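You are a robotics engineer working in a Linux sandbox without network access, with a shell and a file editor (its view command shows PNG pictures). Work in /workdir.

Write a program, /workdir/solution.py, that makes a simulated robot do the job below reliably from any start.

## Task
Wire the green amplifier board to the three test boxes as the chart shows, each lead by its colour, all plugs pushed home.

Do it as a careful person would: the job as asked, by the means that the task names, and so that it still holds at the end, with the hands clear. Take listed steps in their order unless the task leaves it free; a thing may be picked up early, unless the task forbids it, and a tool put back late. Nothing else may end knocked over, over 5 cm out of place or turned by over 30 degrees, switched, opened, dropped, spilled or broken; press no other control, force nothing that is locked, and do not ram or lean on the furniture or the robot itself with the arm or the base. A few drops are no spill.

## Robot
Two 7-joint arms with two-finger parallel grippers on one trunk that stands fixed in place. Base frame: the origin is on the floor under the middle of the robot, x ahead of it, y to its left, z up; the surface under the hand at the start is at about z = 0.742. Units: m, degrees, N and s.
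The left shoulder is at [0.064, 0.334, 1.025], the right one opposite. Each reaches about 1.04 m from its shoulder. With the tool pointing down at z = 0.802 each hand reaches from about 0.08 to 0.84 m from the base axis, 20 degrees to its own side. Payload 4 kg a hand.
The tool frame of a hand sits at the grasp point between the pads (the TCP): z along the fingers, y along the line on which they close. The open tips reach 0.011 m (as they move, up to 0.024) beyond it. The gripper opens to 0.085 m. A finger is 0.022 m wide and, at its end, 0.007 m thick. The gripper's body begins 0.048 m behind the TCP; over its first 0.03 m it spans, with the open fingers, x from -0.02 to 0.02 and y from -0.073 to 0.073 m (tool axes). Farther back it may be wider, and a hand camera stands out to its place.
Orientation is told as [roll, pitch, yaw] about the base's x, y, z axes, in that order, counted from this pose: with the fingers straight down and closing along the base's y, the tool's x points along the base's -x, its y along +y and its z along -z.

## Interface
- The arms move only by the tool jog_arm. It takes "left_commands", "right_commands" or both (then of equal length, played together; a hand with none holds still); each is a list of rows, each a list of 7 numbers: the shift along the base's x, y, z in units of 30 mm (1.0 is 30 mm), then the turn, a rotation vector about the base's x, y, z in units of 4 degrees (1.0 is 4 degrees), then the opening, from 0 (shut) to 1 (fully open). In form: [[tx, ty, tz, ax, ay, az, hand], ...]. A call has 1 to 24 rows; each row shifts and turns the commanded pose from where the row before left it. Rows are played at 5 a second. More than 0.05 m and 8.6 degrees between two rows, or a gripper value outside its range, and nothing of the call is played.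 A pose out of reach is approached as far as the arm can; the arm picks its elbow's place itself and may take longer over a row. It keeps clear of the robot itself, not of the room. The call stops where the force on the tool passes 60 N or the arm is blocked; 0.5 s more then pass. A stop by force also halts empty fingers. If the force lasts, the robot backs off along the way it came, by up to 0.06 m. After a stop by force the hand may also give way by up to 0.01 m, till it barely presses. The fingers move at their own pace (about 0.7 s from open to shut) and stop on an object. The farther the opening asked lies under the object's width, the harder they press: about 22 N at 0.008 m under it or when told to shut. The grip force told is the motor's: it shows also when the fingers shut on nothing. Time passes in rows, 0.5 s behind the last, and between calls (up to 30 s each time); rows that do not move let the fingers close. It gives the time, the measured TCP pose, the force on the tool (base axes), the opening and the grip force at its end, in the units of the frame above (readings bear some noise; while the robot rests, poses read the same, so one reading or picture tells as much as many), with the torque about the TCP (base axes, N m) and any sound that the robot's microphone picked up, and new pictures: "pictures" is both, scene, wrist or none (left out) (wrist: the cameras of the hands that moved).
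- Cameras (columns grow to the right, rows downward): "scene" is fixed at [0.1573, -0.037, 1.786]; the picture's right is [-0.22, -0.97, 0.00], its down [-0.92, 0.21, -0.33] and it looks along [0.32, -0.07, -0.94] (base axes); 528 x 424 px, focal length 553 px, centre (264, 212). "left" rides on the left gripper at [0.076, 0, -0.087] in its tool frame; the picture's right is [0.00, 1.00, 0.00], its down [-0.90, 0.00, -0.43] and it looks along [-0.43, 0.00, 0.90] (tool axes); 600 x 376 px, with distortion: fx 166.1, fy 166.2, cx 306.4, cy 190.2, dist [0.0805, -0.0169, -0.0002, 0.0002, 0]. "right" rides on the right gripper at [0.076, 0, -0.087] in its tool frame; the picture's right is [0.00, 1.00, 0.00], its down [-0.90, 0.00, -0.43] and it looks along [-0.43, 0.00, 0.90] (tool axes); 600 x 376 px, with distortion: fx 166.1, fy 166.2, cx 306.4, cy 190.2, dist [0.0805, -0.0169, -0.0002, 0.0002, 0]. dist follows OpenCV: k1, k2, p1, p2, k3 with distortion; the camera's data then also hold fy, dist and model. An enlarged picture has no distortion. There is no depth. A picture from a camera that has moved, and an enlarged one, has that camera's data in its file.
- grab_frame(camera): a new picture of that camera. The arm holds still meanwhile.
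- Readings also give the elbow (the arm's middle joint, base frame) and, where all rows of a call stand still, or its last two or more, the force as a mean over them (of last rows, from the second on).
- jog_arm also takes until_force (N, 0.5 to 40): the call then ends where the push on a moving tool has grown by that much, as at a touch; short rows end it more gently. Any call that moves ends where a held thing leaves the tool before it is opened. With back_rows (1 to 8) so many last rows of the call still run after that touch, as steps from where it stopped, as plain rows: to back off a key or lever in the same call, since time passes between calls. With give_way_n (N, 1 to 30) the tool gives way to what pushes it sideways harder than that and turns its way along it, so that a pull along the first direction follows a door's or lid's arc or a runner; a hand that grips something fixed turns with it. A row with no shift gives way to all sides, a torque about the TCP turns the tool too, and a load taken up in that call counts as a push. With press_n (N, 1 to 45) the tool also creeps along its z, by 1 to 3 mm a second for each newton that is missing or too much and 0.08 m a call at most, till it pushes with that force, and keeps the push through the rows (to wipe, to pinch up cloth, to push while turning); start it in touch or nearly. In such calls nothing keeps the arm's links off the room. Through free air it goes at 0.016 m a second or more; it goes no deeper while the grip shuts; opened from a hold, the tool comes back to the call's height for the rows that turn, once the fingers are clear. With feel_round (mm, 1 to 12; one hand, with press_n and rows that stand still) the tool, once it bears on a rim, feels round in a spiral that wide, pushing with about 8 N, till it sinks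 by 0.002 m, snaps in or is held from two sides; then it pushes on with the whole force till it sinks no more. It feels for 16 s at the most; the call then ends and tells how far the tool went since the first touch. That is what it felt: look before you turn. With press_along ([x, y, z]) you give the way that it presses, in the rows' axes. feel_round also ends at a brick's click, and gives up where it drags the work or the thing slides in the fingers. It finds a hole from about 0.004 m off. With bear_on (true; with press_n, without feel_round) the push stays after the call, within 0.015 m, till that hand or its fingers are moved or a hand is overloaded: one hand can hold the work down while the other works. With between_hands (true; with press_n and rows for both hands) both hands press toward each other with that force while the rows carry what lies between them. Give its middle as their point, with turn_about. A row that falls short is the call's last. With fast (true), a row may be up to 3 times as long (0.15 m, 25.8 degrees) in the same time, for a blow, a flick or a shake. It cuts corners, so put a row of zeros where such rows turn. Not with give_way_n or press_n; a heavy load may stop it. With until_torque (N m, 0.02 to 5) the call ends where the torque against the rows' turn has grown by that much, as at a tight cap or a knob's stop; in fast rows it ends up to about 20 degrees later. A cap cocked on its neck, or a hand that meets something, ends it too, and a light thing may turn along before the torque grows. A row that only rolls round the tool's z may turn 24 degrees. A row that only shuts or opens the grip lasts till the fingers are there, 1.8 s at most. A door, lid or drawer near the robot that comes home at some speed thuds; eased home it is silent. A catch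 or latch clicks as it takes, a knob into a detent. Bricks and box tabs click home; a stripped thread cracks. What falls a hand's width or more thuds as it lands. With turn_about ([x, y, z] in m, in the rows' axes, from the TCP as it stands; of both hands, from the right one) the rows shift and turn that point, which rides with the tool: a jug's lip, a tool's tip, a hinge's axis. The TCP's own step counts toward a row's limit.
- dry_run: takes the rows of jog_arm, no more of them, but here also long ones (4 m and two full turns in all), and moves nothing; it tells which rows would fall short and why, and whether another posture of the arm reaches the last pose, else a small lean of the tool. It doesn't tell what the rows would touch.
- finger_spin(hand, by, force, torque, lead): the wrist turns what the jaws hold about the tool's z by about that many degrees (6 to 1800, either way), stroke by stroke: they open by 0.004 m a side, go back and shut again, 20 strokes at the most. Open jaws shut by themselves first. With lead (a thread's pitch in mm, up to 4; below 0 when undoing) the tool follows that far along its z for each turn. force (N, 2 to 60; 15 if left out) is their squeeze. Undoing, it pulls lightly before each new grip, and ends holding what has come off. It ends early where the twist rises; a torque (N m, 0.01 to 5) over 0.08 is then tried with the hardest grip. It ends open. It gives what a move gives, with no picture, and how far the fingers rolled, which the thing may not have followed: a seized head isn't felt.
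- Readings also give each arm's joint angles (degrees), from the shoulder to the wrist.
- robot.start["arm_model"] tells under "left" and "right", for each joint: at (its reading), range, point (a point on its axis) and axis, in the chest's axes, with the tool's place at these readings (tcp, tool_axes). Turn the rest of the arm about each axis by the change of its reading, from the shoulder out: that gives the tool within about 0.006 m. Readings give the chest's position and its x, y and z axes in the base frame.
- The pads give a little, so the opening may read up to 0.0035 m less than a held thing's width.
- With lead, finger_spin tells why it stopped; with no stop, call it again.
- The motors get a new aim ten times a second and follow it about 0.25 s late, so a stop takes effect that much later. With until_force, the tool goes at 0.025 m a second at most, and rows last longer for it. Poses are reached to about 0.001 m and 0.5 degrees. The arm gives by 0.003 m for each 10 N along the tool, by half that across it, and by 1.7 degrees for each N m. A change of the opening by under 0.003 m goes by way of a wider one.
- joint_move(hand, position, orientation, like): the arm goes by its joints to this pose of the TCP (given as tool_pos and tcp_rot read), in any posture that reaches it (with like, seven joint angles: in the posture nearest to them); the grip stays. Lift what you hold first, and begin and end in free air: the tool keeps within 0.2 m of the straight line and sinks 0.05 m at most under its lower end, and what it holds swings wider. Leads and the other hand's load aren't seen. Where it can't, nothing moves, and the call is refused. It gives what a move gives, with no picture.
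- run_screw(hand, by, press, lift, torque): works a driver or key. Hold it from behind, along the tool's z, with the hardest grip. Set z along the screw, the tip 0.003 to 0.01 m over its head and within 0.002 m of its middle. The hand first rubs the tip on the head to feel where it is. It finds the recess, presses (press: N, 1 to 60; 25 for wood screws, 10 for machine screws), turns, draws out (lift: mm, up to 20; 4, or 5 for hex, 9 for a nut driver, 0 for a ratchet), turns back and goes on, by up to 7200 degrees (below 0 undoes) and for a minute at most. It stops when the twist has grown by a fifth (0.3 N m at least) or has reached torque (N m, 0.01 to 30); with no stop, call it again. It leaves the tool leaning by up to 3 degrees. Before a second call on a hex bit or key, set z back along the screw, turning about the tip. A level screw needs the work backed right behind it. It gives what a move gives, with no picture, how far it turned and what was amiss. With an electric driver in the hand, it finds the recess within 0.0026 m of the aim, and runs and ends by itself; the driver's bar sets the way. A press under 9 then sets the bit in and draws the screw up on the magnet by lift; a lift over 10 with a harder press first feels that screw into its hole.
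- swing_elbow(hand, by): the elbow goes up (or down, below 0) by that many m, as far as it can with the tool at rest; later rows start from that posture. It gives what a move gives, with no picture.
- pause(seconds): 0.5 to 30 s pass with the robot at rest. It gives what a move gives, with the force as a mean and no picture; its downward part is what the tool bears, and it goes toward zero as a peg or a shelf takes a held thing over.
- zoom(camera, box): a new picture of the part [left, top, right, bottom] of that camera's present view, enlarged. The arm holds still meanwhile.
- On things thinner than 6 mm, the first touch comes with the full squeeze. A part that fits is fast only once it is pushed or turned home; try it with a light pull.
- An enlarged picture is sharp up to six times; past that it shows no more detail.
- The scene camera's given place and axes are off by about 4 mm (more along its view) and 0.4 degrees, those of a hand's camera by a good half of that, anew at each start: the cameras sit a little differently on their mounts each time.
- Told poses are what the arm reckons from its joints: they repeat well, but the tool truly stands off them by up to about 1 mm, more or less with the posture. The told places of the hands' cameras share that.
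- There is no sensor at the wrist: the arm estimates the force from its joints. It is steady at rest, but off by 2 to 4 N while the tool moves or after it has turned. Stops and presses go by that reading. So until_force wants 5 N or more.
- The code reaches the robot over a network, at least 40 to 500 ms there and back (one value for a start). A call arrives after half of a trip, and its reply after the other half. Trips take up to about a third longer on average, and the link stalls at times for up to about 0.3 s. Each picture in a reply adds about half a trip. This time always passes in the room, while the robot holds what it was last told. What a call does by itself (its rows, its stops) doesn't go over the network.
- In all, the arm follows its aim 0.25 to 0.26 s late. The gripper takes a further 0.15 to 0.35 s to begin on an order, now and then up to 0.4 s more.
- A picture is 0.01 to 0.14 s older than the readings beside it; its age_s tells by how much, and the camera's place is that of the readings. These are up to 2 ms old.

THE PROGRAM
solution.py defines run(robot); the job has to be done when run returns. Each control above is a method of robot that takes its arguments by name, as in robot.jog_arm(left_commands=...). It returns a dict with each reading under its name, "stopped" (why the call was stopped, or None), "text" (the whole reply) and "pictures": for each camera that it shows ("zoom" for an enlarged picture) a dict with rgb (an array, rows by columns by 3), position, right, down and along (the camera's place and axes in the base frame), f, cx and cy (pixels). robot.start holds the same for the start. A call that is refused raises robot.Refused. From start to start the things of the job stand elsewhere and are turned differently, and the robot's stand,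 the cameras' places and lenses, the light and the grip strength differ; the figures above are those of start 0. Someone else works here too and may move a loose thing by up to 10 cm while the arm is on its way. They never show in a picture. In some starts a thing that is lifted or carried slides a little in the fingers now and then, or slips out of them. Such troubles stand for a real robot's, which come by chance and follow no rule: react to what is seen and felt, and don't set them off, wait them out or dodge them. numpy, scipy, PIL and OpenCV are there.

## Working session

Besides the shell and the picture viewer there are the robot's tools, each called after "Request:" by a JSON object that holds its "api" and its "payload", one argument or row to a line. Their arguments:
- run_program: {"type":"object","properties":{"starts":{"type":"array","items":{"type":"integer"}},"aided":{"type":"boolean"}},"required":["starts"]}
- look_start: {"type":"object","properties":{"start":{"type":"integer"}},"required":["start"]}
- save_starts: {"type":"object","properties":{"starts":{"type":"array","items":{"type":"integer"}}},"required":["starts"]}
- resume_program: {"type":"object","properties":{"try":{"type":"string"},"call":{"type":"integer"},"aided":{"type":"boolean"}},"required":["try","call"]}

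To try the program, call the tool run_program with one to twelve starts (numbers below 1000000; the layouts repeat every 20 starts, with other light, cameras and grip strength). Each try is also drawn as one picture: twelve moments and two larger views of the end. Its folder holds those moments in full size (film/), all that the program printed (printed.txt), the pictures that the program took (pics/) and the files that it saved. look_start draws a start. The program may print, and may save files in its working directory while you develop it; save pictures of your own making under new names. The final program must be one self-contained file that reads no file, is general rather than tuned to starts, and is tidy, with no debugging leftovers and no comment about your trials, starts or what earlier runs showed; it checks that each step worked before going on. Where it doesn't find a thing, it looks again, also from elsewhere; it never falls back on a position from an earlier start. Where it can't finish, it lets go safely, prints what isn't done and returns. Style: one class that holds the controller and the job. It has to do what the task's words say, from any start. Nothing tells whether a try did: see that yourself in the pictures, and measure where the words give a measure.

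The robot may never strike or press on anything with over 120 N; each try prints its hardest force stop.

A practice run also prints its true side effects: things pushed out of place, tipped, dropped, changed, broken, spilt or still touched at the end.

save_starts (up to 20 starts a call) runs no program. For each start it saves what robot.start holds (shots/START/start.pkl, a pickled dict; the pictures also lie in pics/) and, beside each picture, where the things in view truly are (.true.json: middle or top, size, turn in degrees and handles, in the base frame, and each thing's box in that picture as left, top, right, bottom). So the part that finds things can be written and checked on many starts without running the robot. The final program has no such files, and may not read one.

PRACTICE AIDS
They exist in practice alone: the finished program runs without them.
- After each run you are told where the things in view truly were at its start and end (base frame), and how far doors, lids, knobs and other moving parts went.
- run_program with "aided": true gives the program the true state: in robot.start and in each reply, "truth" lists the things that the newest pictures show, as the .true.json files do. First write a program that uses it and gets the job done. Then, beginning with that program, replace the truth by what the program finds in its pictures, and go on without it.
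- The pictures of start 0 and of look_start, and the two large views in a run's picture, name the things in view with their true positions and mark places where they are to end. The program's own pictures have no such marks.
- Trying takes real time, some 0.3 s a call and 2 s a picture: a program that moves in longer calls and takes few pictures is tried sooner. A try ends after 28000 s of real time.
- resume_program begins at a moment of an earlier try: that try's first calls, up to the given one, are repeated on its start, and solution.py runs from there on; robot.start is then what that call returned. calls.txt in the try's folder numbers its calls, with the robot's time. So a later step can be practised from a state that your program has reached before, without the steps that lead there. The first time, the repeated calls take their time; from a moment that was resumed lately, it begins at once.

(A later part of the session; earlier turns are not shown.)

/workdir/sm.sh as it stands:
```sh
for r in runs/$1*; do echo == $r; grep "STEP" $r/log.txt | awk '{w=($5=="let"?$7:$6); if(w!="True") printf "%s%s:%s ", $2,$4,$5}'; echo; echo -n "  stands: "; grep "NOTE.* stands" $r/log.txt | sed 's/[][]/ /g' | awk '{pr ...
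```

Request:
{"api": "run_program", "payload": {
  "starts": [117,118,106,107,105,113,108,109,110,111,112,114]
}}

```text
start 117: the program ran to its end; ended at 1746 s after 689 calls; force stops 0; side effects: none; picture: runs/037_start117/film.png
truly, at the start (base frame, m): red test lead middle [0.575, -0.265, 0.744]; red plug middle [0.483, -0.246, 0.747], turned 84.0 degrees; red plug middle [0.48, -0.282, 0.747], turned 84.0 degrees; black test lead middle [0.588, 0.203, 0.749]; black plug middle [0.525, 0.276, 0.747], turned -142.0 degrees; black plug middle [0.511, 0.25, 0.748], turned -115.0 degrees; yellow test lead middle [0.695, -0.277, 0.744]; yellow plug middle [0.601, -0.3, 0.747], turned 115.0 degrees; yellow plug middle [0.616, -0.333, 0.747], turned 115.0 degrees; green test lead middle [0.758, 0.149, 0.744]; green plug middle [0.664, 0.132, 0.747], turned 111.0 degrees; green plug middle [0.676, 0.098, 0.747], turned 111.0 degrees; blue test lead middle [0.636, 0.211, 0.746]; blue plug middle [0.55, 0.199, 0.748], turned 114.0 degrees; blue plug middle [0.54, 0.18, 0.747], turned 105.0 degrees; white test lead middle [0.603, -0.385, 0.744]
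truly, at the end (base frame, m): red test lead middle [0.623, 0.045, 0.814]; red plug middle [0.596, -0.014, 0.789], turned 161.0 degrees; red plug middle [0.67, 0.041, 0.809], turned 126.0 degrees; black test lead middle [0.659, -0.052, 0.826]; black plug middle [0.67, 0.003, 0.809], turned 56.0 degrees; black plug middle [0.594, -0.128, 0.789], turned 112.0 degrees; yellow test lead middle [0.657, -0.018, 0.824]; yellow plug middle [0.67, -0.051, 0.809], turned 140.0 degrees; yellow plug middle [0.597, 0.024, 0.789], turned 168.0 degrees; green test lead middle [0.662, -0.026, 0.836]; green plug middle [0.595, -0.052, 0.789], turned 66.0 degrees; green plug middle [0.67, -0.089, 0.809], turned 80.0 degrees; blue test lead middle [0.668, -0.101, 0.829]; blue plug middle [0.67, -0.143, 0.809], turned 92.0 degrees; blue plug middle [0.595, -0.09, 0.789], turned 104.0 degrees; white test lead middle [0.66, -0.142, 0.865]
red True 384.9; yellow True 631.0; green True 873.0; blue True 1179.4; white True 1396.6; black True 1716.1; All six leads are plugged in.

start 118: the program ran to its end; ended at 1907 s after 726 calls; force stops 0; side effects: none; picture: runs/037_start118/film.png
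truly, at the start (base frame, m): red test lead middle [0.58, -0.281, 0.744]; red plug middle [0.505, -0.222, 0.747], turned 63.0 degrees; red plug middle [0.489, -0.254, 0.747], turned 63.0 degrees; black test lead middle [0.616, 0.224, 0.744]; black plug middle [0.52, 0.214, 0.747], turned 106.0 degrees; black plug middle [0.53, 0.18, 0.747], turned 106.0 degrees; yellow test lead middle [0.74, -0.275, 0.744]; yellow plug middle [0.646, -0.298, 0.747], turned 115.0 degrees; yellow plug middle [0.661, -0.331, 0.747], turned 115.0 degrees; green test lead middle [0.594, 0.038, 0.744]; green plug middle [0.509, 0.083, 0.747], turned 72.0 degrees; green plug middle [0.498, 0.049, 0.747], turned 72.0 degrees; blue test lead middle [0.789, 0.159, 0.744]; blue plug middle [0.707, 0.21, 0.747], turned 69.0 degrees; blue plug middle [0.694, 0.177, 0.747], turned 69.0 degrees; white test lead middle [0.678, -0.372, 0.744]
truly, at the end (base frame, m): red test lead middle [0.653, 0.046, 0.818]; red plug middle [0.615, -0.014, 0.789], turned -171.0 degrees; red plug middle [0.728, 0.044, 0.809], turned 122.0 degrees; black test lead middle [0.697, -0.041, 0.827]; black plug middle [0.728, 0.006, 0.809], turned 57.0 degrees; black plug middle [0.633, -0.126, 0.789], turned 111.0 degrees; yellow test lead middle [0.69, 0.005, 0.821]; yellow plug middle [0.72, -0.051, 0.809], turned 140.0 degrees; yellow plug middle [0.609, 0.024, 0.789], turned -177.0 degrees; green test lead middle [0.702, -0.06, 0.824]; green plug middle [0.72, -0.089, 0.809], turned -119.0 degrees; green plug middle [0.621, -0.051, 0.789], turned 170.0 degrees; blue test lead middle [0.707, -0.1, 0.828]; blue plug middle [0.72, -0.143, 0.809], turned 75.0 degrees; blue plug middle [0.627, -0.089, 0.789],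 turned 114.0 degrees; white test lead middle [0.693, -0.132, 0.841]
red True 264.6; yellow True 494.9; green True 1067.0; blue True 1281.2; white True 1555.0; black True 1876.7; All six leads are plugged in.

start 106: the program ran to its end; ended at 1483 s after 541 calls; force stops 0; side effects: none; picture: runs/037_start106/film.png
truly, at the start (base frame, m): red test lead middle [0.734, -0.316, 0.744]; red plug middle [0.643, -0.282, 0.747], turned 80.0 degrees; red plug middle [0.637, -0.317, 0.747], turned 80.0 degrees; black test lead middle [0.684, 0.248, 0.744]; black plug middle [0.589, 0.261, 0.747], turned 93.0 degrees; black plug middle [0.59, 0.225, 0.747], turned 93.0 degrees; yellow test lead middle [0.563, -0.303, 0.744]; yellow plug middle [0.466, -0.31, 0.747], turned 105.0 degrees; yellow plug middle [0.475, -0.344, 0.747], turned 105.0 degrees; green test lead middle [0.725, 0.051, 0.744]; green plug middle [0.637, 0.089, 0.747], turned 77.0 degrees; green plug middle [0.628, 0.054, 0.747], turned 77.0 degrees; blue test lead middle [0.582, 0.145, 0.744]; blue plug middle [0.486, 0.13, 0.747], turned 109.0 degrees; blue plug middle [0.498, 0.096, 0.747], turned 109.0 degrees; white test lead middle [0.535, -0.412, 0.744]
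truly, at the end (base frame, m): red test lead middle [0.633, 0.01, 0.827]; red plug middle [0.601, -0.063, 0.789], turned 178.0 degrees; red plug middle [0.67, -0.002, 0.809], turned 144.0 degrees; black test lead middle [0.659, -0.097, 0.843]; black plug middle [0.673, -0.04, 0.809], turned 52.0 degrees; black plug middle [0.6, -0.177, 0.789], turned 115.0 degrees; yellow test lead middle [0.669, -0.046, 0.827]; yellow plug middle [0.601, -0.025, 0.789], turned 177.0 degrees; yellow plug middle [0.67, -0.101, 0.809], turned -171.0 degrees; green test lead middle [0.618, -0.108, 0.872]; green plug middle [0.6, -0.101, 0.789], turned 117.0 degrees; green plug middle [0.67, -0.139, 0.809], turned 53.0 degrees; blue test lead middle [0.661, -0.149, 0.873]; blue plug middle [0.6, -0.139, 0.789], turned 93.0 degrees; blue plug middle [0.67, -0.193, 0.809], turned 68.0 degrees; white test lead middle [0.666, -0.205, 0.873]
red True 277.2; yellow True 518.5; green True 774.5; blue True 1006.6; white True 1231.8; black True 1458.2; All six leads are plugged in.

start 107: the program ran to its end; ended at 1519 s after 551 calls; force stops 0; side effects: none; picture: runs/037_start107/film.png
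truly, at the start (base frame, m): red test lead middle [0.51, -0.4, 0.744]; red plug middle [0.433, -0.342, 0.747], turned 64.0 degrees; red plug middle [0.417, -0.374, 0.747], turned 64.0 degrees; black test lead middle [0.707, 0.104, 0.744]; black plug middle [0.63, 0.162, 0.747], turned 63.0 degrees; black plug middle [0.614, 0.13, 0.747], turned 63.0 degrees; yellow test lead middle [0.593, -0.461, 0.745]; yellow plug middle [0.519, -0.397, 0.748], turned 61.0 degrees; yellow plug middle [0.501, -0.428, 0.747], turned 60.0 degrees; green test lead middle [0.487, -0.068, 0.744]; green plug middle [0.398, -0.032, 0.748], turned 78.0 degrees; green plug middle [0.39, -0.067, 0.747], turned 78.0 degrees; blue test lead middle [0.609, 0.092, 0.744]; blue plug middle [0.511, 0.101, 0.747], turned 107.0 degrees; blue plug middle [0.522, 0.067, 0.747], turned 107.0 degrees; white test lead middle [0.696, -0.524, 0.744]
truly, at the end (base frame, m): red test lead middle [0.58, -0.041, 0.825]; red plug middle [0.542, -0.113, 0.789], turned 176.0 degrees; red plug middle [0.62, -0.059, 0.809], turned 144.0 degrees; black test lead middle [0.611, -0.152, 0.831]; black plug middle [0.62, -0.097, 0.809], turned 52.0 degrees; black plug middle [0.548, -0.227, 0.789], turned 114.0 degrees; yellow test lead middle [0.608, -0.116, 0.823]; yellow plug middle [0.62, -0.151, 0.809], turned 142.0 degrees; yellow plug middle [0.541, -0.076, 0.789], turned 162.0 degrees; green test lead middle [0.623, -0.168, 0.824]; green plug middle [0.62, -0.189, 0.809], turned 89.0 degrees; green plug middle [0.544, -0.152, 0.789], turned 72.0 degrees; blue test lead middle [0.617, -0.201, 0.843]; blue plug middle [0.618, -0.253, 0.809], turned 64.0 degrees; blue plug middle [0.546, -0.189, 0.789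], turned 120.0 degrees; white test lead middle [0.588, -0.245, 0.819]
red True 291.1; yellow True 513.4; green True 782.0; blue True 1019.4; white True 1259.6; black True 1493.5; All six leads are plugged in.

start 105: the program ran to its end; ended at 1746 s after 614 calls; force stops 0; side effects: none; picture: runs/037_start105/film.png
truly, at the start (base frame, m): red test lead middle [0.465, -0.31, 0.749]; red plug middle [0.402, -0.235, 0.747], turned -142.0 degrees; red plug middle [0.39, -0.26, 0.747], turned -121.0 degrees; black test lead middle [0.52, 0.203, 0.744]; black plug middle [0.424, 0.216, 0.747], turned 93.0 degrees; black plug middle [0.426, 0.18, 0.747], turned 93.0 degrees; yellow test lead middle [0.492, -0.391, 0.747]; yellow plug middle [0.408, -0.34, 0.748], turned -128.0 degrees; yellow plug middle [0.411, -0.364, 0.749], turned -96.0 degrees; green test lead middle [0.496, 0.025, 0.744]; green plug middle [0.416, 0.078, 0.748], turned 68.0 degrees; green plug middle [0.402, 0.044, 0.748], turned 68.0 degrees; blue test lead middle [0.706, 0.198, 0.744]; blue plug middle [0.61, 0.192, 0.747], turned 104.0 degrees; blue plug middle [0.619, 0.157, 0.747], turned 104.0 degrees; white test lead middle [0.687, -0.431, 0.744]
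truly, at the end (base frame, m): red test lead middle [0.598, -0.001, 0.824]; red plug middle [0.618, 0.05, 0.809], turned -125.0 degrees; red plug middle [0.547, -0.013, 0.789], turned 27.0 degrees; black test lead middle [0.61, -0.044, 0.825]; black plug middle [0.618, 0.012, 0.809], turned 62.0 degrees; black plug middle [0.549, -0.127, 0.789], turned 105.0 degrees; yellow test lead middle [0.565, -0.043, 0.819]; yellow plug middle [0.62, -0.051, 0.809], turned -63.0 degrees; yellow plug middle [0.546, 0.025, 0.789], turned 13.0 degrees; green test lead middle [0.613, -0.086, 0.819]; green plug middle [0.62, -0.089, 0.809], turned 101.0 degrees; green plug middle [0.548, -0.051, 0.789], turned 77.0 degrees; blue test lead middle [0.618, -0.108, 0.829]; blue plug middle [0.62, -0.143, 0.809], turned 90.0 degrees; blue plug middle [0.548, -0.089, 0.789], turned 107.0 degrees; white test lead middle [0.585, -0.143, 0.819]
red True 339.5; yellow True 563.1; green True 876.0; blue True 1145.5; white True 1402.7; black True 1715.9; All six leads are plugged in.

start 113: the program ran to its end; ended at 1632 s after 627 calls; force stops 0; side effects: none; picture: runs/037_start113/film.png
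truly, at the start (base frame, m): red test lead middle [0.497, -0.221, 0.744]; red plug middle [0.402, -0.197, 0.747], turned 93.0 degrees; red plug middle [0.404, -0.233, 0.747], turned 93.0 degrees; black test lead middle [0.707, 0.22, 0.744]; black plug middle [0.619, 0.259, 0.747], turned 76.0 degrees; black plug middle [0.611, 0.224, 0.747], turned 76.0 degrees; yellow test lead middle [0.516, -0.373, 0.75]; yellow plug middle [0.428, -0.337, 0.747], turned 79.0 degrees; yellow plug middle [0.421, -0.373, 0.747], turned 79.0 degrees; green test lead middle [0.487, 0.088, 0.744]; green plug middle [0.392, 0.102, 0.747], turned 92.0 degrees; green plug middle [0.393, 0.066, 0.747], turned 92.0 degrees; blue test lead middle [0.563, 0.151, 0.744]; blue plug middle [0.494, 0.218, 0.747], turned 56.0 degrees; blue plug middle [0.474, 0.188, 0.747], turned 56.0 degrees; white test lead middle [0.621, -0.357, 0.744]
truly, at the end (base frame, m): red test lead middle [0.585, 0.053, 0.828]; red plug middle [0.549, -0.021, 0.789], turned -176.0 degrees; red plug middle [0.62, 0.041, 0.809], turned 145.0 degrees; black test lead middle [0.603, -0.049, 0.831]; black plug middle [0.62, 0.003, 0.812], turned 66.0 degrees; black plug middle [0.545, -0.135, 0.789], turned 111.0 degrees; yellow test lead middle [0.621, 0.008, 0.829]; yellow plug middle [0.551, 0.017, 0.789], turned 179.0 degrees; yellow plug middle [0.62, -0.051, 0.809], turned 157.0 degrees; green test lead middle [0.61, -0.033, 0.828]; green plug middle [0.548, -0.059, 0.789], turned 108.0 degrees; green plug middle [0.62, -0.089, 0.809], turned 73.0 degrees; blue test lead middle [0.601, -0.082, 0.842]; blue plug middle [0.546, -0.097, 0.789], turned 72.0 degrees; blue plug middle [0.62, -0.143, 0.809], turned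 72.0 degrees; white test lead middle [0.61, -0.142, 0.858]
red True 313.0; yellow True 529.8; green True 804.4; blue True 1037.6; white True 1260.7; black True 1604.3; All six leads are plugged in.

start 108: the program ran to its end; ended at 1465 s after 548 calls; force stops 0; side effects: none; picture: runs/037_start108/film.png
truly, at the start (base frame, m): red test lead middle [0.38, -0.303, 0.773]; red plug middle [0.301, -0.279, 0.747], turned 81.0 degrees; red plug middle [0.295, -0.314, 0.747], turned 81.0 degrees; black test lead middle [0.38, 0.114, 0.744]; black plug middle [0.286, 0.132, 0.747], turned 89.0 degrees; black plug middle [0.285, 0.096, 0.747], turned 89.0 degrees; yellow test lead middle [0.476, -0.358, 0.744]; yellow plug middle [0.382, -0.334, 0.747], turned 87.0 degrees; yellow plug middle [0.38, -0.37, 0.747], turned 87.0 degrees; green test lead middle [0.581, 0.011, 0.744]; green plug middle [0.485, 0.025, 0.747], turned 92.0 degrees; green plug middle [0.487, -0.011, 0.747], turned 92.0 degrees; blue test lead middle [0.388, 0.016, 0.744]; blue plug middle [0.293, -0.002, 0.747], turned 111.0 degrees; blue plug middle [0.306, -0.035, 0.747], turned 111.0 degrees; white test lead middle [0.499, -0.504, 0.744]
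truly, at the end (base frame, m): red test lead middle [0.484, -0.106, 0.814]; red plug middle [0.45, -0.113, 0.789], turned 134.0 degrees; red plug middle [0.52, -0.059, 0.809], turned 15.0 degrees; black test lead middle [0.463, -0.136, 0.834]; black plug middle [0.45, -0.227, 0.789], turned 107.0 degrees; black plug middle [0.52, -0.097, 0.809], turned 39.0 degrees; yellow test lead middle [0.522, -0.085, 0.835]; yellow plug middle [0.45, -0.075, 0.789], turned 165.0 degrees; yellow plug middle [0.52, -0.151, 0.809], turned 160.0 degrees; green test lead middle [0.459, -0.174, 0.826]; green plug middle [0.45, -0.151, 0.789], turned 117.0 degrees; green plug middle [0.52, -0.189, 0.809], turned 70.0 degrees; blue test lead middle [0.441, -0.214, 0.806]; blue plug middle [0.432, -0.11, 0.784], turned 169.0 degrees; blue plug middle [0.52, -0.243, 0.809], turned 60.0 degrees; white test lead middle [0.499, -0.23, 0.84]
red True 296.4; yellow True 534.5; green True 770.7; blue True 996.8; white True 1220.8; black True 1440.2; Not done: a plug that was heard to come out again

start 109: the program ran to its end; ended at 1723 s after 674 calls; force stops 0; side effects: none; picture: runs/037_start109/film.png
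truly, at the start (base frame, m): red test lead middle [0.543, -0.23, 0.744]; red plug middle [0.448, -0.217, 0.747], turned 93.0 degrees; red plug middle [0.449, -0.253, 0.747], turned 93.0 degrees; black test lead middle [0.579, 0.337, 0.744]; black plug middle [0.489, 0.303, 0.747], turned 121.0 degrees; black plug middle [0.508, 0.272, 0.747], turned 121.0 degrees; yellow test lead middle [0.68, -0.342, 0.745]; yellow plug middle [0.592, -0.297, 0.747], turned 74.0 degrees; yellow plug middle [0.594, -0.317, 0.748], turned 56.0 degrees; green test lead middle [0.479, 0.094, 0.744]; green plug middle [0.392, 0.135, 0.747], turned 75.0 degrees; green plug middle [0.383, 0.101, 0.747], turned 75.0 degrees; blue test lead middle [0.566, 0.093, 0.745]; blue plug middle [0.484, 0.138, 0.747], turned 65.0 degrees; blue plug middle [0.469, 0.106, 0.747], turned 65.0 degrees; white test lead middle [0.617, -0.383, 0.747]
truly, at the end (base frame, m): red test lead middle [0.584, 0.062, 0.832]; red plug middle [0.547, -0.01, 0.789], turned -173.0 degrees; red plug middle [0.62, 0.041, 0.809], turned 127.0 degrees; black test lead middle [0.609, -0.049, 0.826]; black plug middle [0.62, 0.003, 0.809], turned 60.0 degrees; black plug middle [0.544, -0.124, 0.789], turned 107.0 degrees; yellow test lead middle [0.617, 0.005, 0.826]; yellow plug middle [0.548, 0.028, 0.789], turned 179.0 degrees; yellow plug middle [0.62, -0.051, 0.809], turned -165.0 degrees; green test lead middle [0.617, -0.059, 0.827]; green plug middle [0.62, -0.089, 0.809], turned 97.0 degrees; green plug middle [0.546, -0.048, 0.789], turned 107.0 degrees; blue test lead middle [0.605, -0.12, 0.829]; blue plug middle [0.545, -0.086, 0.789], turned 32.0 degrees; blue plug middle [0.613, -0.156, 0.809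], turned 24.0 degrees; white test lead middle [0.599, -0.141, 0.824]
red True 301.9; yellow True 506.7; green True 750.1; blue True 1236.5; white True 1474.2; black True 1694.7; All six leads are plugged in.

start 110: the program ran to its end; ended at 1796 s after 676 calls; force stops 0; side effects: none; picture: runs/037_start110/film.png
truly, at the start (base frame, m): red test lead middle [0.625, -0.272, 0.744]; red plug middle [0.537, -0.232, 0.747], turned 76.0 degrees; red plug middle [0.528, -0.266, 0.747], turned 76.0 degrees; black test lead middle [0.588, 0.258, 0.744]; black plug middle [0.501, 0.301, 0.747], turned 75.0 degrees; black plug middle [0.491, 0.266, 0.747], turned 74.0 degrees; yellow test lead middle [0.699, -0.371, 0.744]; yellow plug middle [0.62, -0.314, 0.747], turned 65.0 degrees; yellow plug middle [0.605, -0.347, 0.747], turned 65.0 degrees; green test lead middle [0.512, 0.138, 0.747]; green plug middle [0.419, 0.123, 0.747], turned 108.0 degrees; green plug middle [0.427, 0.09, 0.747], turned 111.0 degrees; blue test lead middle [0.501, 0.191, 0.745]; blue plug middle [0.41, 0.223, 0.747], turned 81.0 degrees; blue plug middle [0.405, 0.188, 0.747], turned 85.0 degrees; white test lead middle [0.527, -0.322, 0.744]
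truly, at the end (base frame, m): red test lead middle [0.585, 0.062, 0.832]; red plug middle [0.55, -0.013, 0.789], turned -177.0 degrees; red plug middle [0.626, 0.048, 0.809], turned 125.0 degrees; black test lead middle [0.571, -0.034, 0.852]; black plug middle [0.626, 0.01, 0.809], turned -57.0 degrees; black plug middle [0.55, -0.127, 0.789], turned 108.0 degrees; yellow test lead middle [0.623, 0.015, 0.843]; yellow plug middle [0.55, 0.025, 0.789], turned 180.0 degrees; yellow plug middle [0.62, -0.051, 0.809], turned 155.0 degrees; green test lead middle [0.613, -0.034, 0.841]; green plug middle [0.55, -0.051, 0.789], turned 55.0 degrees; green plug middle [0.62, -0.089, 0.809], turned 82.0 degrees; blue test lead middle [0.58, -0.079, 0.862]; blue plug middle [0.62, -0.143, 0.809], turned -112.0 degrees; blue plug middle [0.55, -0.089, 0.789], turned -68.0 degrees; white test lead middle [0.594, -0.204, 0.875]
red True 338.2; yellow True 550.5; green True 800.0; blue True 1027.5; white True 1262.1; black True 1767.7; All six leads are plugged in.

start 111: the program ran to its end; ended at 1505 s after 570 calls; force stops 0; side effects: none; picture: runs/037_start111/film.png
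truly, at the start (base frame, m): red test lead middle [0.548, -0.265, 0.744]; red plug middle [0.464, -0.218, 0.747], turned 72.0 degrees; red plug middle [0.452, -0.252, 0.747], turned 72.0 degrees; black test lead middle [0.622, 0.24, 0.744]; black plug middle [0.534, 0.28, 0.747], turned 76.0 degrees; black plug middle [0.525, 0.245, 0.747], turned 76.0 degrees; yellow test lead middle [0.615, -0.34, 0.744]; yellow plug middle [0.525, -0.303, 0.747], turned 78.0 degrees; yellow plug middle [0.518, -0.338, 0.747], turned 81.0 degrees; green test lead middle [0.543, 0.094, 0.744]; green plug middle [0.458, 0.139, 0.747], turned 72.0 degrees; green plug middle [0.447, 0.105, 0.747], turned 72.0 degrees; blue test lead middle [0.74, 0.159, 0.744]; blue plug middle [0.65, 0.192, 0.747], turned 80.0 degrees; blue plug middle [0.644, 0.157, 0.747], turned 80.0 degrees; white test lead middle [0.671, -0.383, 0.745]
truly, at the end (base frame, m): red test lead middle [0.633, 0.059, 0.828]; red plug middle [0.6, -0.013, 0.789], turned -177.0 degrees; red plug middle [0.67, 0.041, 0.809], turned 124.0 degrees; black test lead middle [0.662, -0.05, 0.832]; black plug middle [0.67, 0.003, 0.809], turned 57.0 degrees; black plug middle [0.6, -0.127, 0.789], turned 111.0 degrees; yellow test lead middle [0.665, -0.003, 0.822]; yellow plug middle [0.67, -0.051, 0.809], turned 136.0 degrees; yellow plug middle [0.6, 0.025, 0.789], turned 174.0 degrees; green test lead middle [0.67, -0.06, 0.827]; green plug middle [0.67, -0.089, 0.809], turned 91.0 degrees; green plug middle [0.6, -0.051, 0.789], turned 113.0 degrees; blue test lead middle [0.672, -0.106, 0.828]; blue plug middle [0.67, -0.143, 0.809], turned 82.0 degrees; blue plug middle [0.6, -0.089, 0.789], turned 109.0 degrees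; white test lead middle [0.646, -0.131, 0.842]
red True 293.8; yellow True 504.4; green True 737.4; blue True 960.2; white True 1259.9; black True 1480.2; All six leads are plugged in.

start 112: the program ran to its end; ended at 1800 s after 619 calls; force stops 0; side effects: none; picture: runs/037_start112/film.png
truly, at the start (base frame, m): red test lead middle [0.642, -0.367, 0.744]; red plug middle [0.551, -0.335, 0.747], turned 81.0 degrees; red plug middle [0.545, -0.371, 0.747], turned 81.0 degrees; black test lead middle [0.495, 0.062, 0.744]; black plug middle [0.398, 0.064, 0.747], turned 99.0 degrees; black plug middle [0.404, 0.028, 0.747], turned 99.0 degrees; yellow test lead middle [0.527, -0.383, 0.744]; yellow plug middle [0.432, -0.362, 0.747], turned 110.0 degrees; yellow plug middle [0.444, -0.395, 0.747], turned 110.0 degrees; green test lead middle [0.45, -0.039, 0.765]; green plug middle [0.384, -0.083, 0.747], turned 117.0 degrees; green plug middle [0.4, -0.115, 0.747], turned 118.0 degrees; blue test lead middle [0.665, 0.126, 0.744]; blue plug middle [0.57, 0.112, 0.747], turned 109.0 degrees; blue plug middle [0.581, 0.078, 0.747], turned 109.0 degrees; white test lead middle [0.586, -0.511, 0.744]
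truly, at the end (base frame, m): red test lead middle [0.61, -0.087, 0.821]; red plug middle [0.62, -0.059, 0.809], turned 107.0 degrees; red plug middle [0.541, -0.111, 0.789], turned 164.0 degrees; black test lead middle [0.594, -0.139, 0.83]; black plug middle [0.62, -0.097, 0.809], turned 49.0 degrees; black plug middle [0.545, -0.225, 0.789], turned 121.0 degrees; yellow test lead middle [0.618, -0.096, 0.826]; yellow plug middle [0.539, -0.073, 0.789], turned 162.0 degrees; yellow plug middle [0.62, -0.151, 0.809], turned 168.0 degrees; green test lead middle [0.614, -0.162, 0.829]; green plug middle [0.62, -0.189, 0.809], turned 25.0 degrees; green plug middle [0.542, -0.149, 0.789], turned 137.0 degrees; blue test lead middle [0.617, -0.201, 0.828]; blue plug middle [0.62, -0.243, 0.809], turned 77.0 degrees; blue plug middle [0.544, -0.187, 0.789], turned 119.0 degrees; white test lead middle [0.594, -0.23, 0.842]
red True 326.0; yellow True 583.2; green True 1034.1; blue True 1258.0; white True 1494.4; black True 1768.2; All six leads are plugged in.

start 114: the program ran to its end; ended at 1558 s after 596 calls; force stops 0; side effects: none; picture: runs/037_start114/film.png
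truly, at the start (base frame, m): red test lead middle [0.617, -0.279, 0.749]; red plug middle [0.522, -0.26, 0.747], turned 91.0 degrees; red plug middle [0.523, -0.296, 0.747], turned 91.0 degrees; black test lead middle [0.742, 0.268, 0.744]; black plug middle [0.648, 0.291, 0.747], turned 87.0 degrees; black plug middle [0.646, 0.255, 0.747], turned 87.0 degrees; yellow test lead middle [0.69, -0.251, 0.744]; yellow plug middle [0.601, -0.288, 0.747], turned 123.0 degrees; yellow plug middle [0.621, -0.318, 0.747], turned 123.0 degrees; green test lead middle [0.628, 0.151, 0.744]; green plug middle [0.531, 0.145, 0.747], turned 108.0 degrees; green plug middle [0.542, 0.111, 0.747], turned 108.0 degrees; blue test lead middle [0.718, 0.201, 0.744]; blue plug middle [0.623, 0.217, 0.747], turned 91.0 degrees; blue plug middle [0.624, 0.181, 0.747], turned 91.0 degrees; white test lead middle [0.612, -0.37, 0.744]
truly, at the end (base frame, m): red test lead middle [0.684, 0.058, 0.831]; red plug middle [0.65, -0.013, 0.789], turned -169.0 degrees; red plug middle [0.72, 0.041, 0.809], turned 110.0 degrees; black test lead middle [0.711, -0.05, 0.827]; black plug middle [0.72, 0.003, 0.809], turned 51.0 degrees; black plug middle [0.65, -0.127, 0.789], turned 113.0 degrees; yellow test lead middle [0.718, -0.002, 0.818]; yellow plug middle [0.72, -0.051, 0.809], turned 133.0 degrees; yellow plug middle [0.65, 0.025, 0.789], turned 177.0 degrees; green test lead middle [0.72, -0.057, 0.828]; green plug middle [0.72, -0.089, 0.809], turned 83.0 degrees; green plug middle [0.65, -0.051, 0.789], turned 117.0 degrees; blue test lead middle [0.722, -0.102, 0.829]; blue plug middle [0.72, -0.145, 0.809], turned 78.0 degrees; blue plug middle [0.65, -0.089, 0.789], turned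 113.0 degrees; white test lead middle [0.714, -0.162, 0.876]
red True 304.1; yellow True 551.5; green True 833.7; blue True 1068.7; white True 1304.2; black True 1529.9; All six leads are plugged in.
```

```bash
cd /workdir && cp solution.py old/solution037.py && cp -r src old/src037 && bash sm.sh 037; grep -h inspected runs/037*/log.txt | cut -c1-200
```

```text
== runs/037_start105
[581]black:second 
  stands: 0.49/-1.1 0.40/-1.2 0.44/-2.3 0.38/-1.7 0.37/-0.1 0.32/0.5 0.48/-0.5 0.37/-1.4 0.21/-0.3 0.32/-0.2 0.51/-0.4 0.21/3.3 0.33/-2.0 
  heard:  12 HEARD snap 2 HEARD thud 
0
      2  stopped in row 7 (right hand): the force on the tool changed by as much as was asked; the
      1  stopped in row 9 (right hand): the force on the tool changed by as much as was asked; the
== runs/037_start106

  stands: 0.49/-0.5 0.41/-1.9 0.45/0.1 0.37/-1.7 0.48/-0.4 0.38/-1.5 0.46/-0.1 0.38/-1.8 0.27/-2.1 0.29/-2.5 0.49/-0.2 0.36/-1.9 
  heard:  12 HEARD snap 1 HEARD thud 
0
== runs/037_start107

  stands: 0.43/-2.1 0.44/-1.2 0.40/-2.4 0.34/-1.8 0.37/-1.8 0.35/-1.3 0.48/0.0 0.38/-1.0 0.27/-1.6 0.34/-0.2 0.51/-0.7 0.31/-2.1 
  heard:  12 HEARD snap 1 HEARD thud 
0
      2  stopped in row 7 (right hand): the force on the tool changed by as much as was asked; the
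== runs/037_start108

  stands: 0.49/-0.1 0.42/-1.1 0.43/-0.9 0.41/-1.0 0.41/-0.1 0.38/-1.3 0.36/-0.3 0.40/-1.9 0.28/-2.0 0.30/-0.4 0.50/-0.6 0.42/-2.0 
  heard:  1 HEARD pop 12 HEARD snap 
0
      1  stopped in row 9 (right hand): the force on the tool changed by as much as was asked; the
== runs/037_start109
[365]blue:second [391]blue:second [416]blue:second 
  stands: 0.47/-0.4 0.40/-1.9 0.41/-2.0 0.40/-1.5 0.49/-0.1 0.39/-1.6 0.42/-1.8 0.45/4.9 0.45/5.3 0.45/4.9 0.49/-0.1 0.35/-1.6 0.27/-0.3 0.33/0.0 0.49/-0.3 0.22/-2.3 
  heard:  1 HEARD pop 13 HEARD snap 1 HEARD thud 
1
== runs/037_start110
[546]black:second [569]black:second [599]black:second 
  stands: 0.49/-0.4 0.41/-1.4 0.41/-1.7 0.40/-1.8 0.45/-0.1 0.41/-1.3 0.50/-0.2 0.40/-1.8 0.25/-1.0 0.30/0.1 0.53/-0.1 0.29/4.1 0.36/3.7 0.28/4.9 0.45/-0.8 0.39/-0.4 
  heard:  1 HEARD pop 13 HEARD snap 1 HEARD thud 
0
      2  stopped in row 7 (right hand): the force on the tool changed by as much as was asked; the
      4  stopped in row 9 (right hand): the force on the tool changed by as much as was asked; the
== runs/037_start111
[379]white:pick 
  stands: 0.50/-0.1 0.40/-1.8 0.40/-1.9 0.39/-1.7 0.46/-0.4 0.38/-1.7 0.48/-0.7 0.34/-1.3 0.29/-0.1 0.28/-1.6 0.45/-0.4 0.22/10.9 
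  heard:  12 HEARD snap 2 HEARD thud 
0
== runs/037_start112
[232]green:take [244]green:take [254]green:take 
  stands: 0.51/-0.2 0.31/-2.1 0.45/-0.8 0.39/-1.5 0.49/-0.6 0.39/-1.5 0.48/-0.3 0.39/-1.8 0.29/-1.7 0.32/-0.2 0.53/-0.3 0.32/3.6 
  heard:  12 HEARD snap 1 HEARD thud 
0
      2  stopped in row 7 (left hand): the force on the tool changed by as much as was asked; the 
      2  stopped in row 7 (right hand): the force on the tool changed by as much as was asked; the
      1  stopped in row 9 (right hand): the force on the tool changed by as much as was asked; the
== runs/037_start113
[566]black:second [591]black:second 
  stands: 0.48/-0.2 0.39/-1.4 0.37/-0.4 0.43/-0.0 0.51/-0.3 0.37/-0.9 0.51/-0.3 0.37/-1.8 0.21/-0.9 0.34/0.8 0.53/-0.1 0.33/2.4 0.33/3.9 0.18/4.4 
  heard:  12 HEARD snap 1 HEARD thud 
1
      3  stopped in row 7 (left hand): the force on the tool changed by as much as was asked; the 
      2  stopped in row 9 (right hand): the force on the tool changed by as much as was asked; the
== runs/037_start114

  stands: 0.52/0.0 0.41/-2.2 0.42/0.5 0.38/-1.4 0.48/-0.1 0.36/-1.4 0.44/0.6 0.36/-1.6 0.24/-0.5 0.30/-0.2 0.53/0.1 0.39/-1.4 
  heard:  12 HEARD snap 3 HEARD thud 
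0
      5  stopped in row 7 (left hand): the force on the tool changed by as much as was asked; the 
      1  stopped in row 7 (right hand): the force on the tool changed by as much as was asked; the
== runs/037_start117
[113]red:first [361]blue:pick [571]black:pick 
  stands: 0.36/-0.2 0.44/0.2 0.27/-1.8 0.42/0.2 0.49/-0.1 0.38/-2.0 0.48/-0.6 0.35/-1.8 0.26/-2.3 0.25/-2.1 0.50/-0.2 0.20/1.6 
  heard:  12 HEARD snap 
0
      3  stopped in row 7 (left hand): the force on the tool changed by as much as was asked; the 
      3  stopped in row 7 (right hand): the force on the tool changed by as much as was asked; the
      1  stopped in row 9 (left hand): the force on the tool changed by as much as was asked; the 
      2  stopped in row 9 (right hand): the force on the tool changed by as much as was asked; the
== runs/037_start118
[229]green:take [241]green:take [251]green:take [284]green:take [531]white:take [692]black:second 
  stands: 0.45/-0.2 0.40/-1.3 0.33/-1.1 0.39/-1.3 0.50/-0.2 0.32/-1.6 0.49/-0.0 0.34/-1.8 0.25/-1.8 0.28/-2.3 0.54/-0.3 0.15/4.6 0.28/-2.2 
  heard:  12 HEARD snap 2 HEARD thud 
1
NOTE [612] inspected red 0.3824 [-2.8357 -0.1222  1.3514]
NOTE [612] inspected yellow 0.5204 [-3.5833 -0.4052  1.5525]
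NOTE [612] inspected green 0.3304 [-0.6045 -0.1015  1.4908]
NOTE [612] inspected blue 0.4658 [ 0.5428 -0.2394  1.2729]
NOTE [612] inspected white 0.4549 [-0.3384  0.1957  0.1684]
NOTE [612] inspected black 0.4225 [0.7181 0.1891 1.2518]
NOTE [539] inspected red 0.5093 [0.4222 0.6623 0.2213]
NOTE [539] inspected yellow 0.5229 [0.0062 0.2556 0.3478]
NOTE [539] inspected green 0.4628 [0.5299 0.3551 0.3609]
NOTE [539] inspected blue 0.5001 [0.3694 0.0956 0.133 ]
NOTE [539] inspected white 0.4705 [ 0.6966  0.4841 -0.8321]
NOTE [539] inspected black 0.4106 [ 1.2124  0.2652 -0.0339]
NOTE [549] inspected red 0.5062 [-7.3325 -0.5215 -0.3521]
NOTE [549] inspected yellow 0.5655 [-8.9912 -1.1683  0.0365]
NOTE [549] inspected green 0.4391 [-0.3158  0.282  -0.2125]
NOTE [549] inspected blue 0.4942 [ 0.3884  0.329  -0.1767]
NOTE [549] inspected white 0.4321 [ 0.7754  0.2275 -1.5249]
NOTE [549] inspected black 0.4648 [ 1.3295  0.2983 -0.5731]
NOTE [546] inspected red 0.2556 [0.0348 0.1077 2.857 ]
NOTE [546] inspected yellow 0.4437 [-0.2419 -0.095   0.6159]
NOTE [546] inspected green 0.2655 [-0.1592 -0.0866  0.7596]
NOTE [546] inspected blue -0.0000 [-0.0002  0.0002 -0.0005]
NOTE [546] inspected white 0.4579 [-0.3187  0.1554 -0.0547]
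NOTE [546] inspected black 0.4116 [ 0.2158 -0.1907  0.7961]
NOTE [671] inspected red 0.4855 [ 0.4475  0.5685 -1.2565]
NOTE [671] inspected yellow 0.5164 [ 0.4762  0.5135 -1.3109]
NOTE [671] inspected green 0.4420 [ 0.4025  0.4297 -1.2162]
NOTE [671] inspected blue 0.4944 [ 0.7604  0.4295 -1.1364]
NOTE [671] inspected white 0.5002 [-0.2563  1.0344 -1.6379]
NOTE [671] inspected black 0.4483 [ 1.1279  0.5519 -1.1142]
NOTE [674] inspected red 0.4976 [ 0.0588 -0.0955  1.8318]
NOTE [674] inspected yellow 0.5197 [ 0.2783 -0.34    1.793 ]
NOTE [674] inspected green 0.4381 [ 0.0983 -0.4472  1.924 ]
NOTE [674] inspected blue 0.4838 [-0.9453 -0.3036  2.1906]
NOTE [674] inspected white 0.4759 [-1.4839  0.3066  1.1032]
NOTE [674] inspected black 0.4689 [ 0.5494 -0.3207  2.0586]
NOTE [568] inspected red 0.5140 [-0.3127 -0.273  -0.1848]
NOTE [568] inspected yellow 0.5479 [ 0.0778 -0.2885 -0.0826]
NOTE [568] inspected green 0.4515 [ 0.5286 -0.1422 -0.2847]
NOTE [568] inspected blue 0.5132 [-0.0552 -0.0402 -0.2828]
NOTE [568] inspected white 0.4632 [-0.3223  0.2926 -1.4236]
NOTE [568] inspected black 0.4488 [ 0.2294  0.1269 -0.5747]
NOTE [617] inspected red 0.5156 [-0.0918 -0.0338  0.5303]
NOTE [617] inspected yellow 0.5519 [ 0.6266 -0.2646  0.4805]
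NOTE [617] inspected green 0.4710 [ 0.4266 -0.066   0.409 ]
NOTE [617] inspected blue 0.4885 [ 0.4875 -0.1707  0.4215]
NOTE [617] inspected white 0.4788 [-0.3265 -0.1703 -0.8211]
NOTE [617] inspected black 0.4349 [ 0.1657 -0.0335  0.2736]
NOTE [624] inspected red 0.5213 [-0.1769  0.2171  1.5815]
NOTE [624] inspected yellow 0.5517 [-0.0622 -0.1159  1.4401]
NOTE [624] inspected green 0.4345 [-0.5472 -0.0587  1.6696]
NOTE [624] inspected blue 0.5151 [-0.5372 -0.4119  1.6819]
NOTE [624] inspected white 0.4240 [-1.618   0.3849  0.7396]
NOTE [624] inspected black 0.4771 [-0.6942 -0.0496  1.6313]
NOTE [594] inspected red 0.5251 [-0.3828 -0.3187  1.0703]
NOTE [594] inspected yellow 0.5422 [ 0.3262 -0.1195  0.7365]
NOTE [594] inspected green 0.4389 [ 0.07   -0.4543  1.3444]
NOTE [594] inspected blue 0.4993 [ 0.253  -0.5515  1.8545]
NOTE [594] inspected white 0.5116 [-1.4741  0.023   1.3227]
NOTE [594] inspected black 0.4288 [-1.1238 -0.1458  1.7925]
NOTE [687] inspected red 0.4462 [-0.088  -0.4618  2.4681]
NOTE [687] inspected yellow 0.3612 [-0.0944 -0.1667  2.2642]
NOTE [687] inspected green 0.4334 [-0.6411 -0.1534  2.5564]
NOTE [687] inspected blue 0.4472 [ 0.0793 -0.161   2.2411]
NOTE [687] inspected white 0.4177 [-0.4708  0.1455  1.4239]
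NOTE [687] inspected black 0.3985 [ 0.9666 -0.1063  2.0012]
NOTE [723] inspected red 0.4991 [0.6344 0.5164 2.4051]
NOTE [723] inspected yellow 0.2868 [0.9572 0.2883 2.3086]
NOTE [723] inspected green 0.4286 [-0.4495 -0.4084  2.5492]
NOTE [723] inspected blue 0.4729 [-0.4413 -0.0103  2.2817]
NOTE [723] inspected white 0.3996 [-0.0229 -0.1334  1.2774]
NOTE [723] inspected black 0.4370 [-0.2959  0.0664  2.3556]
```

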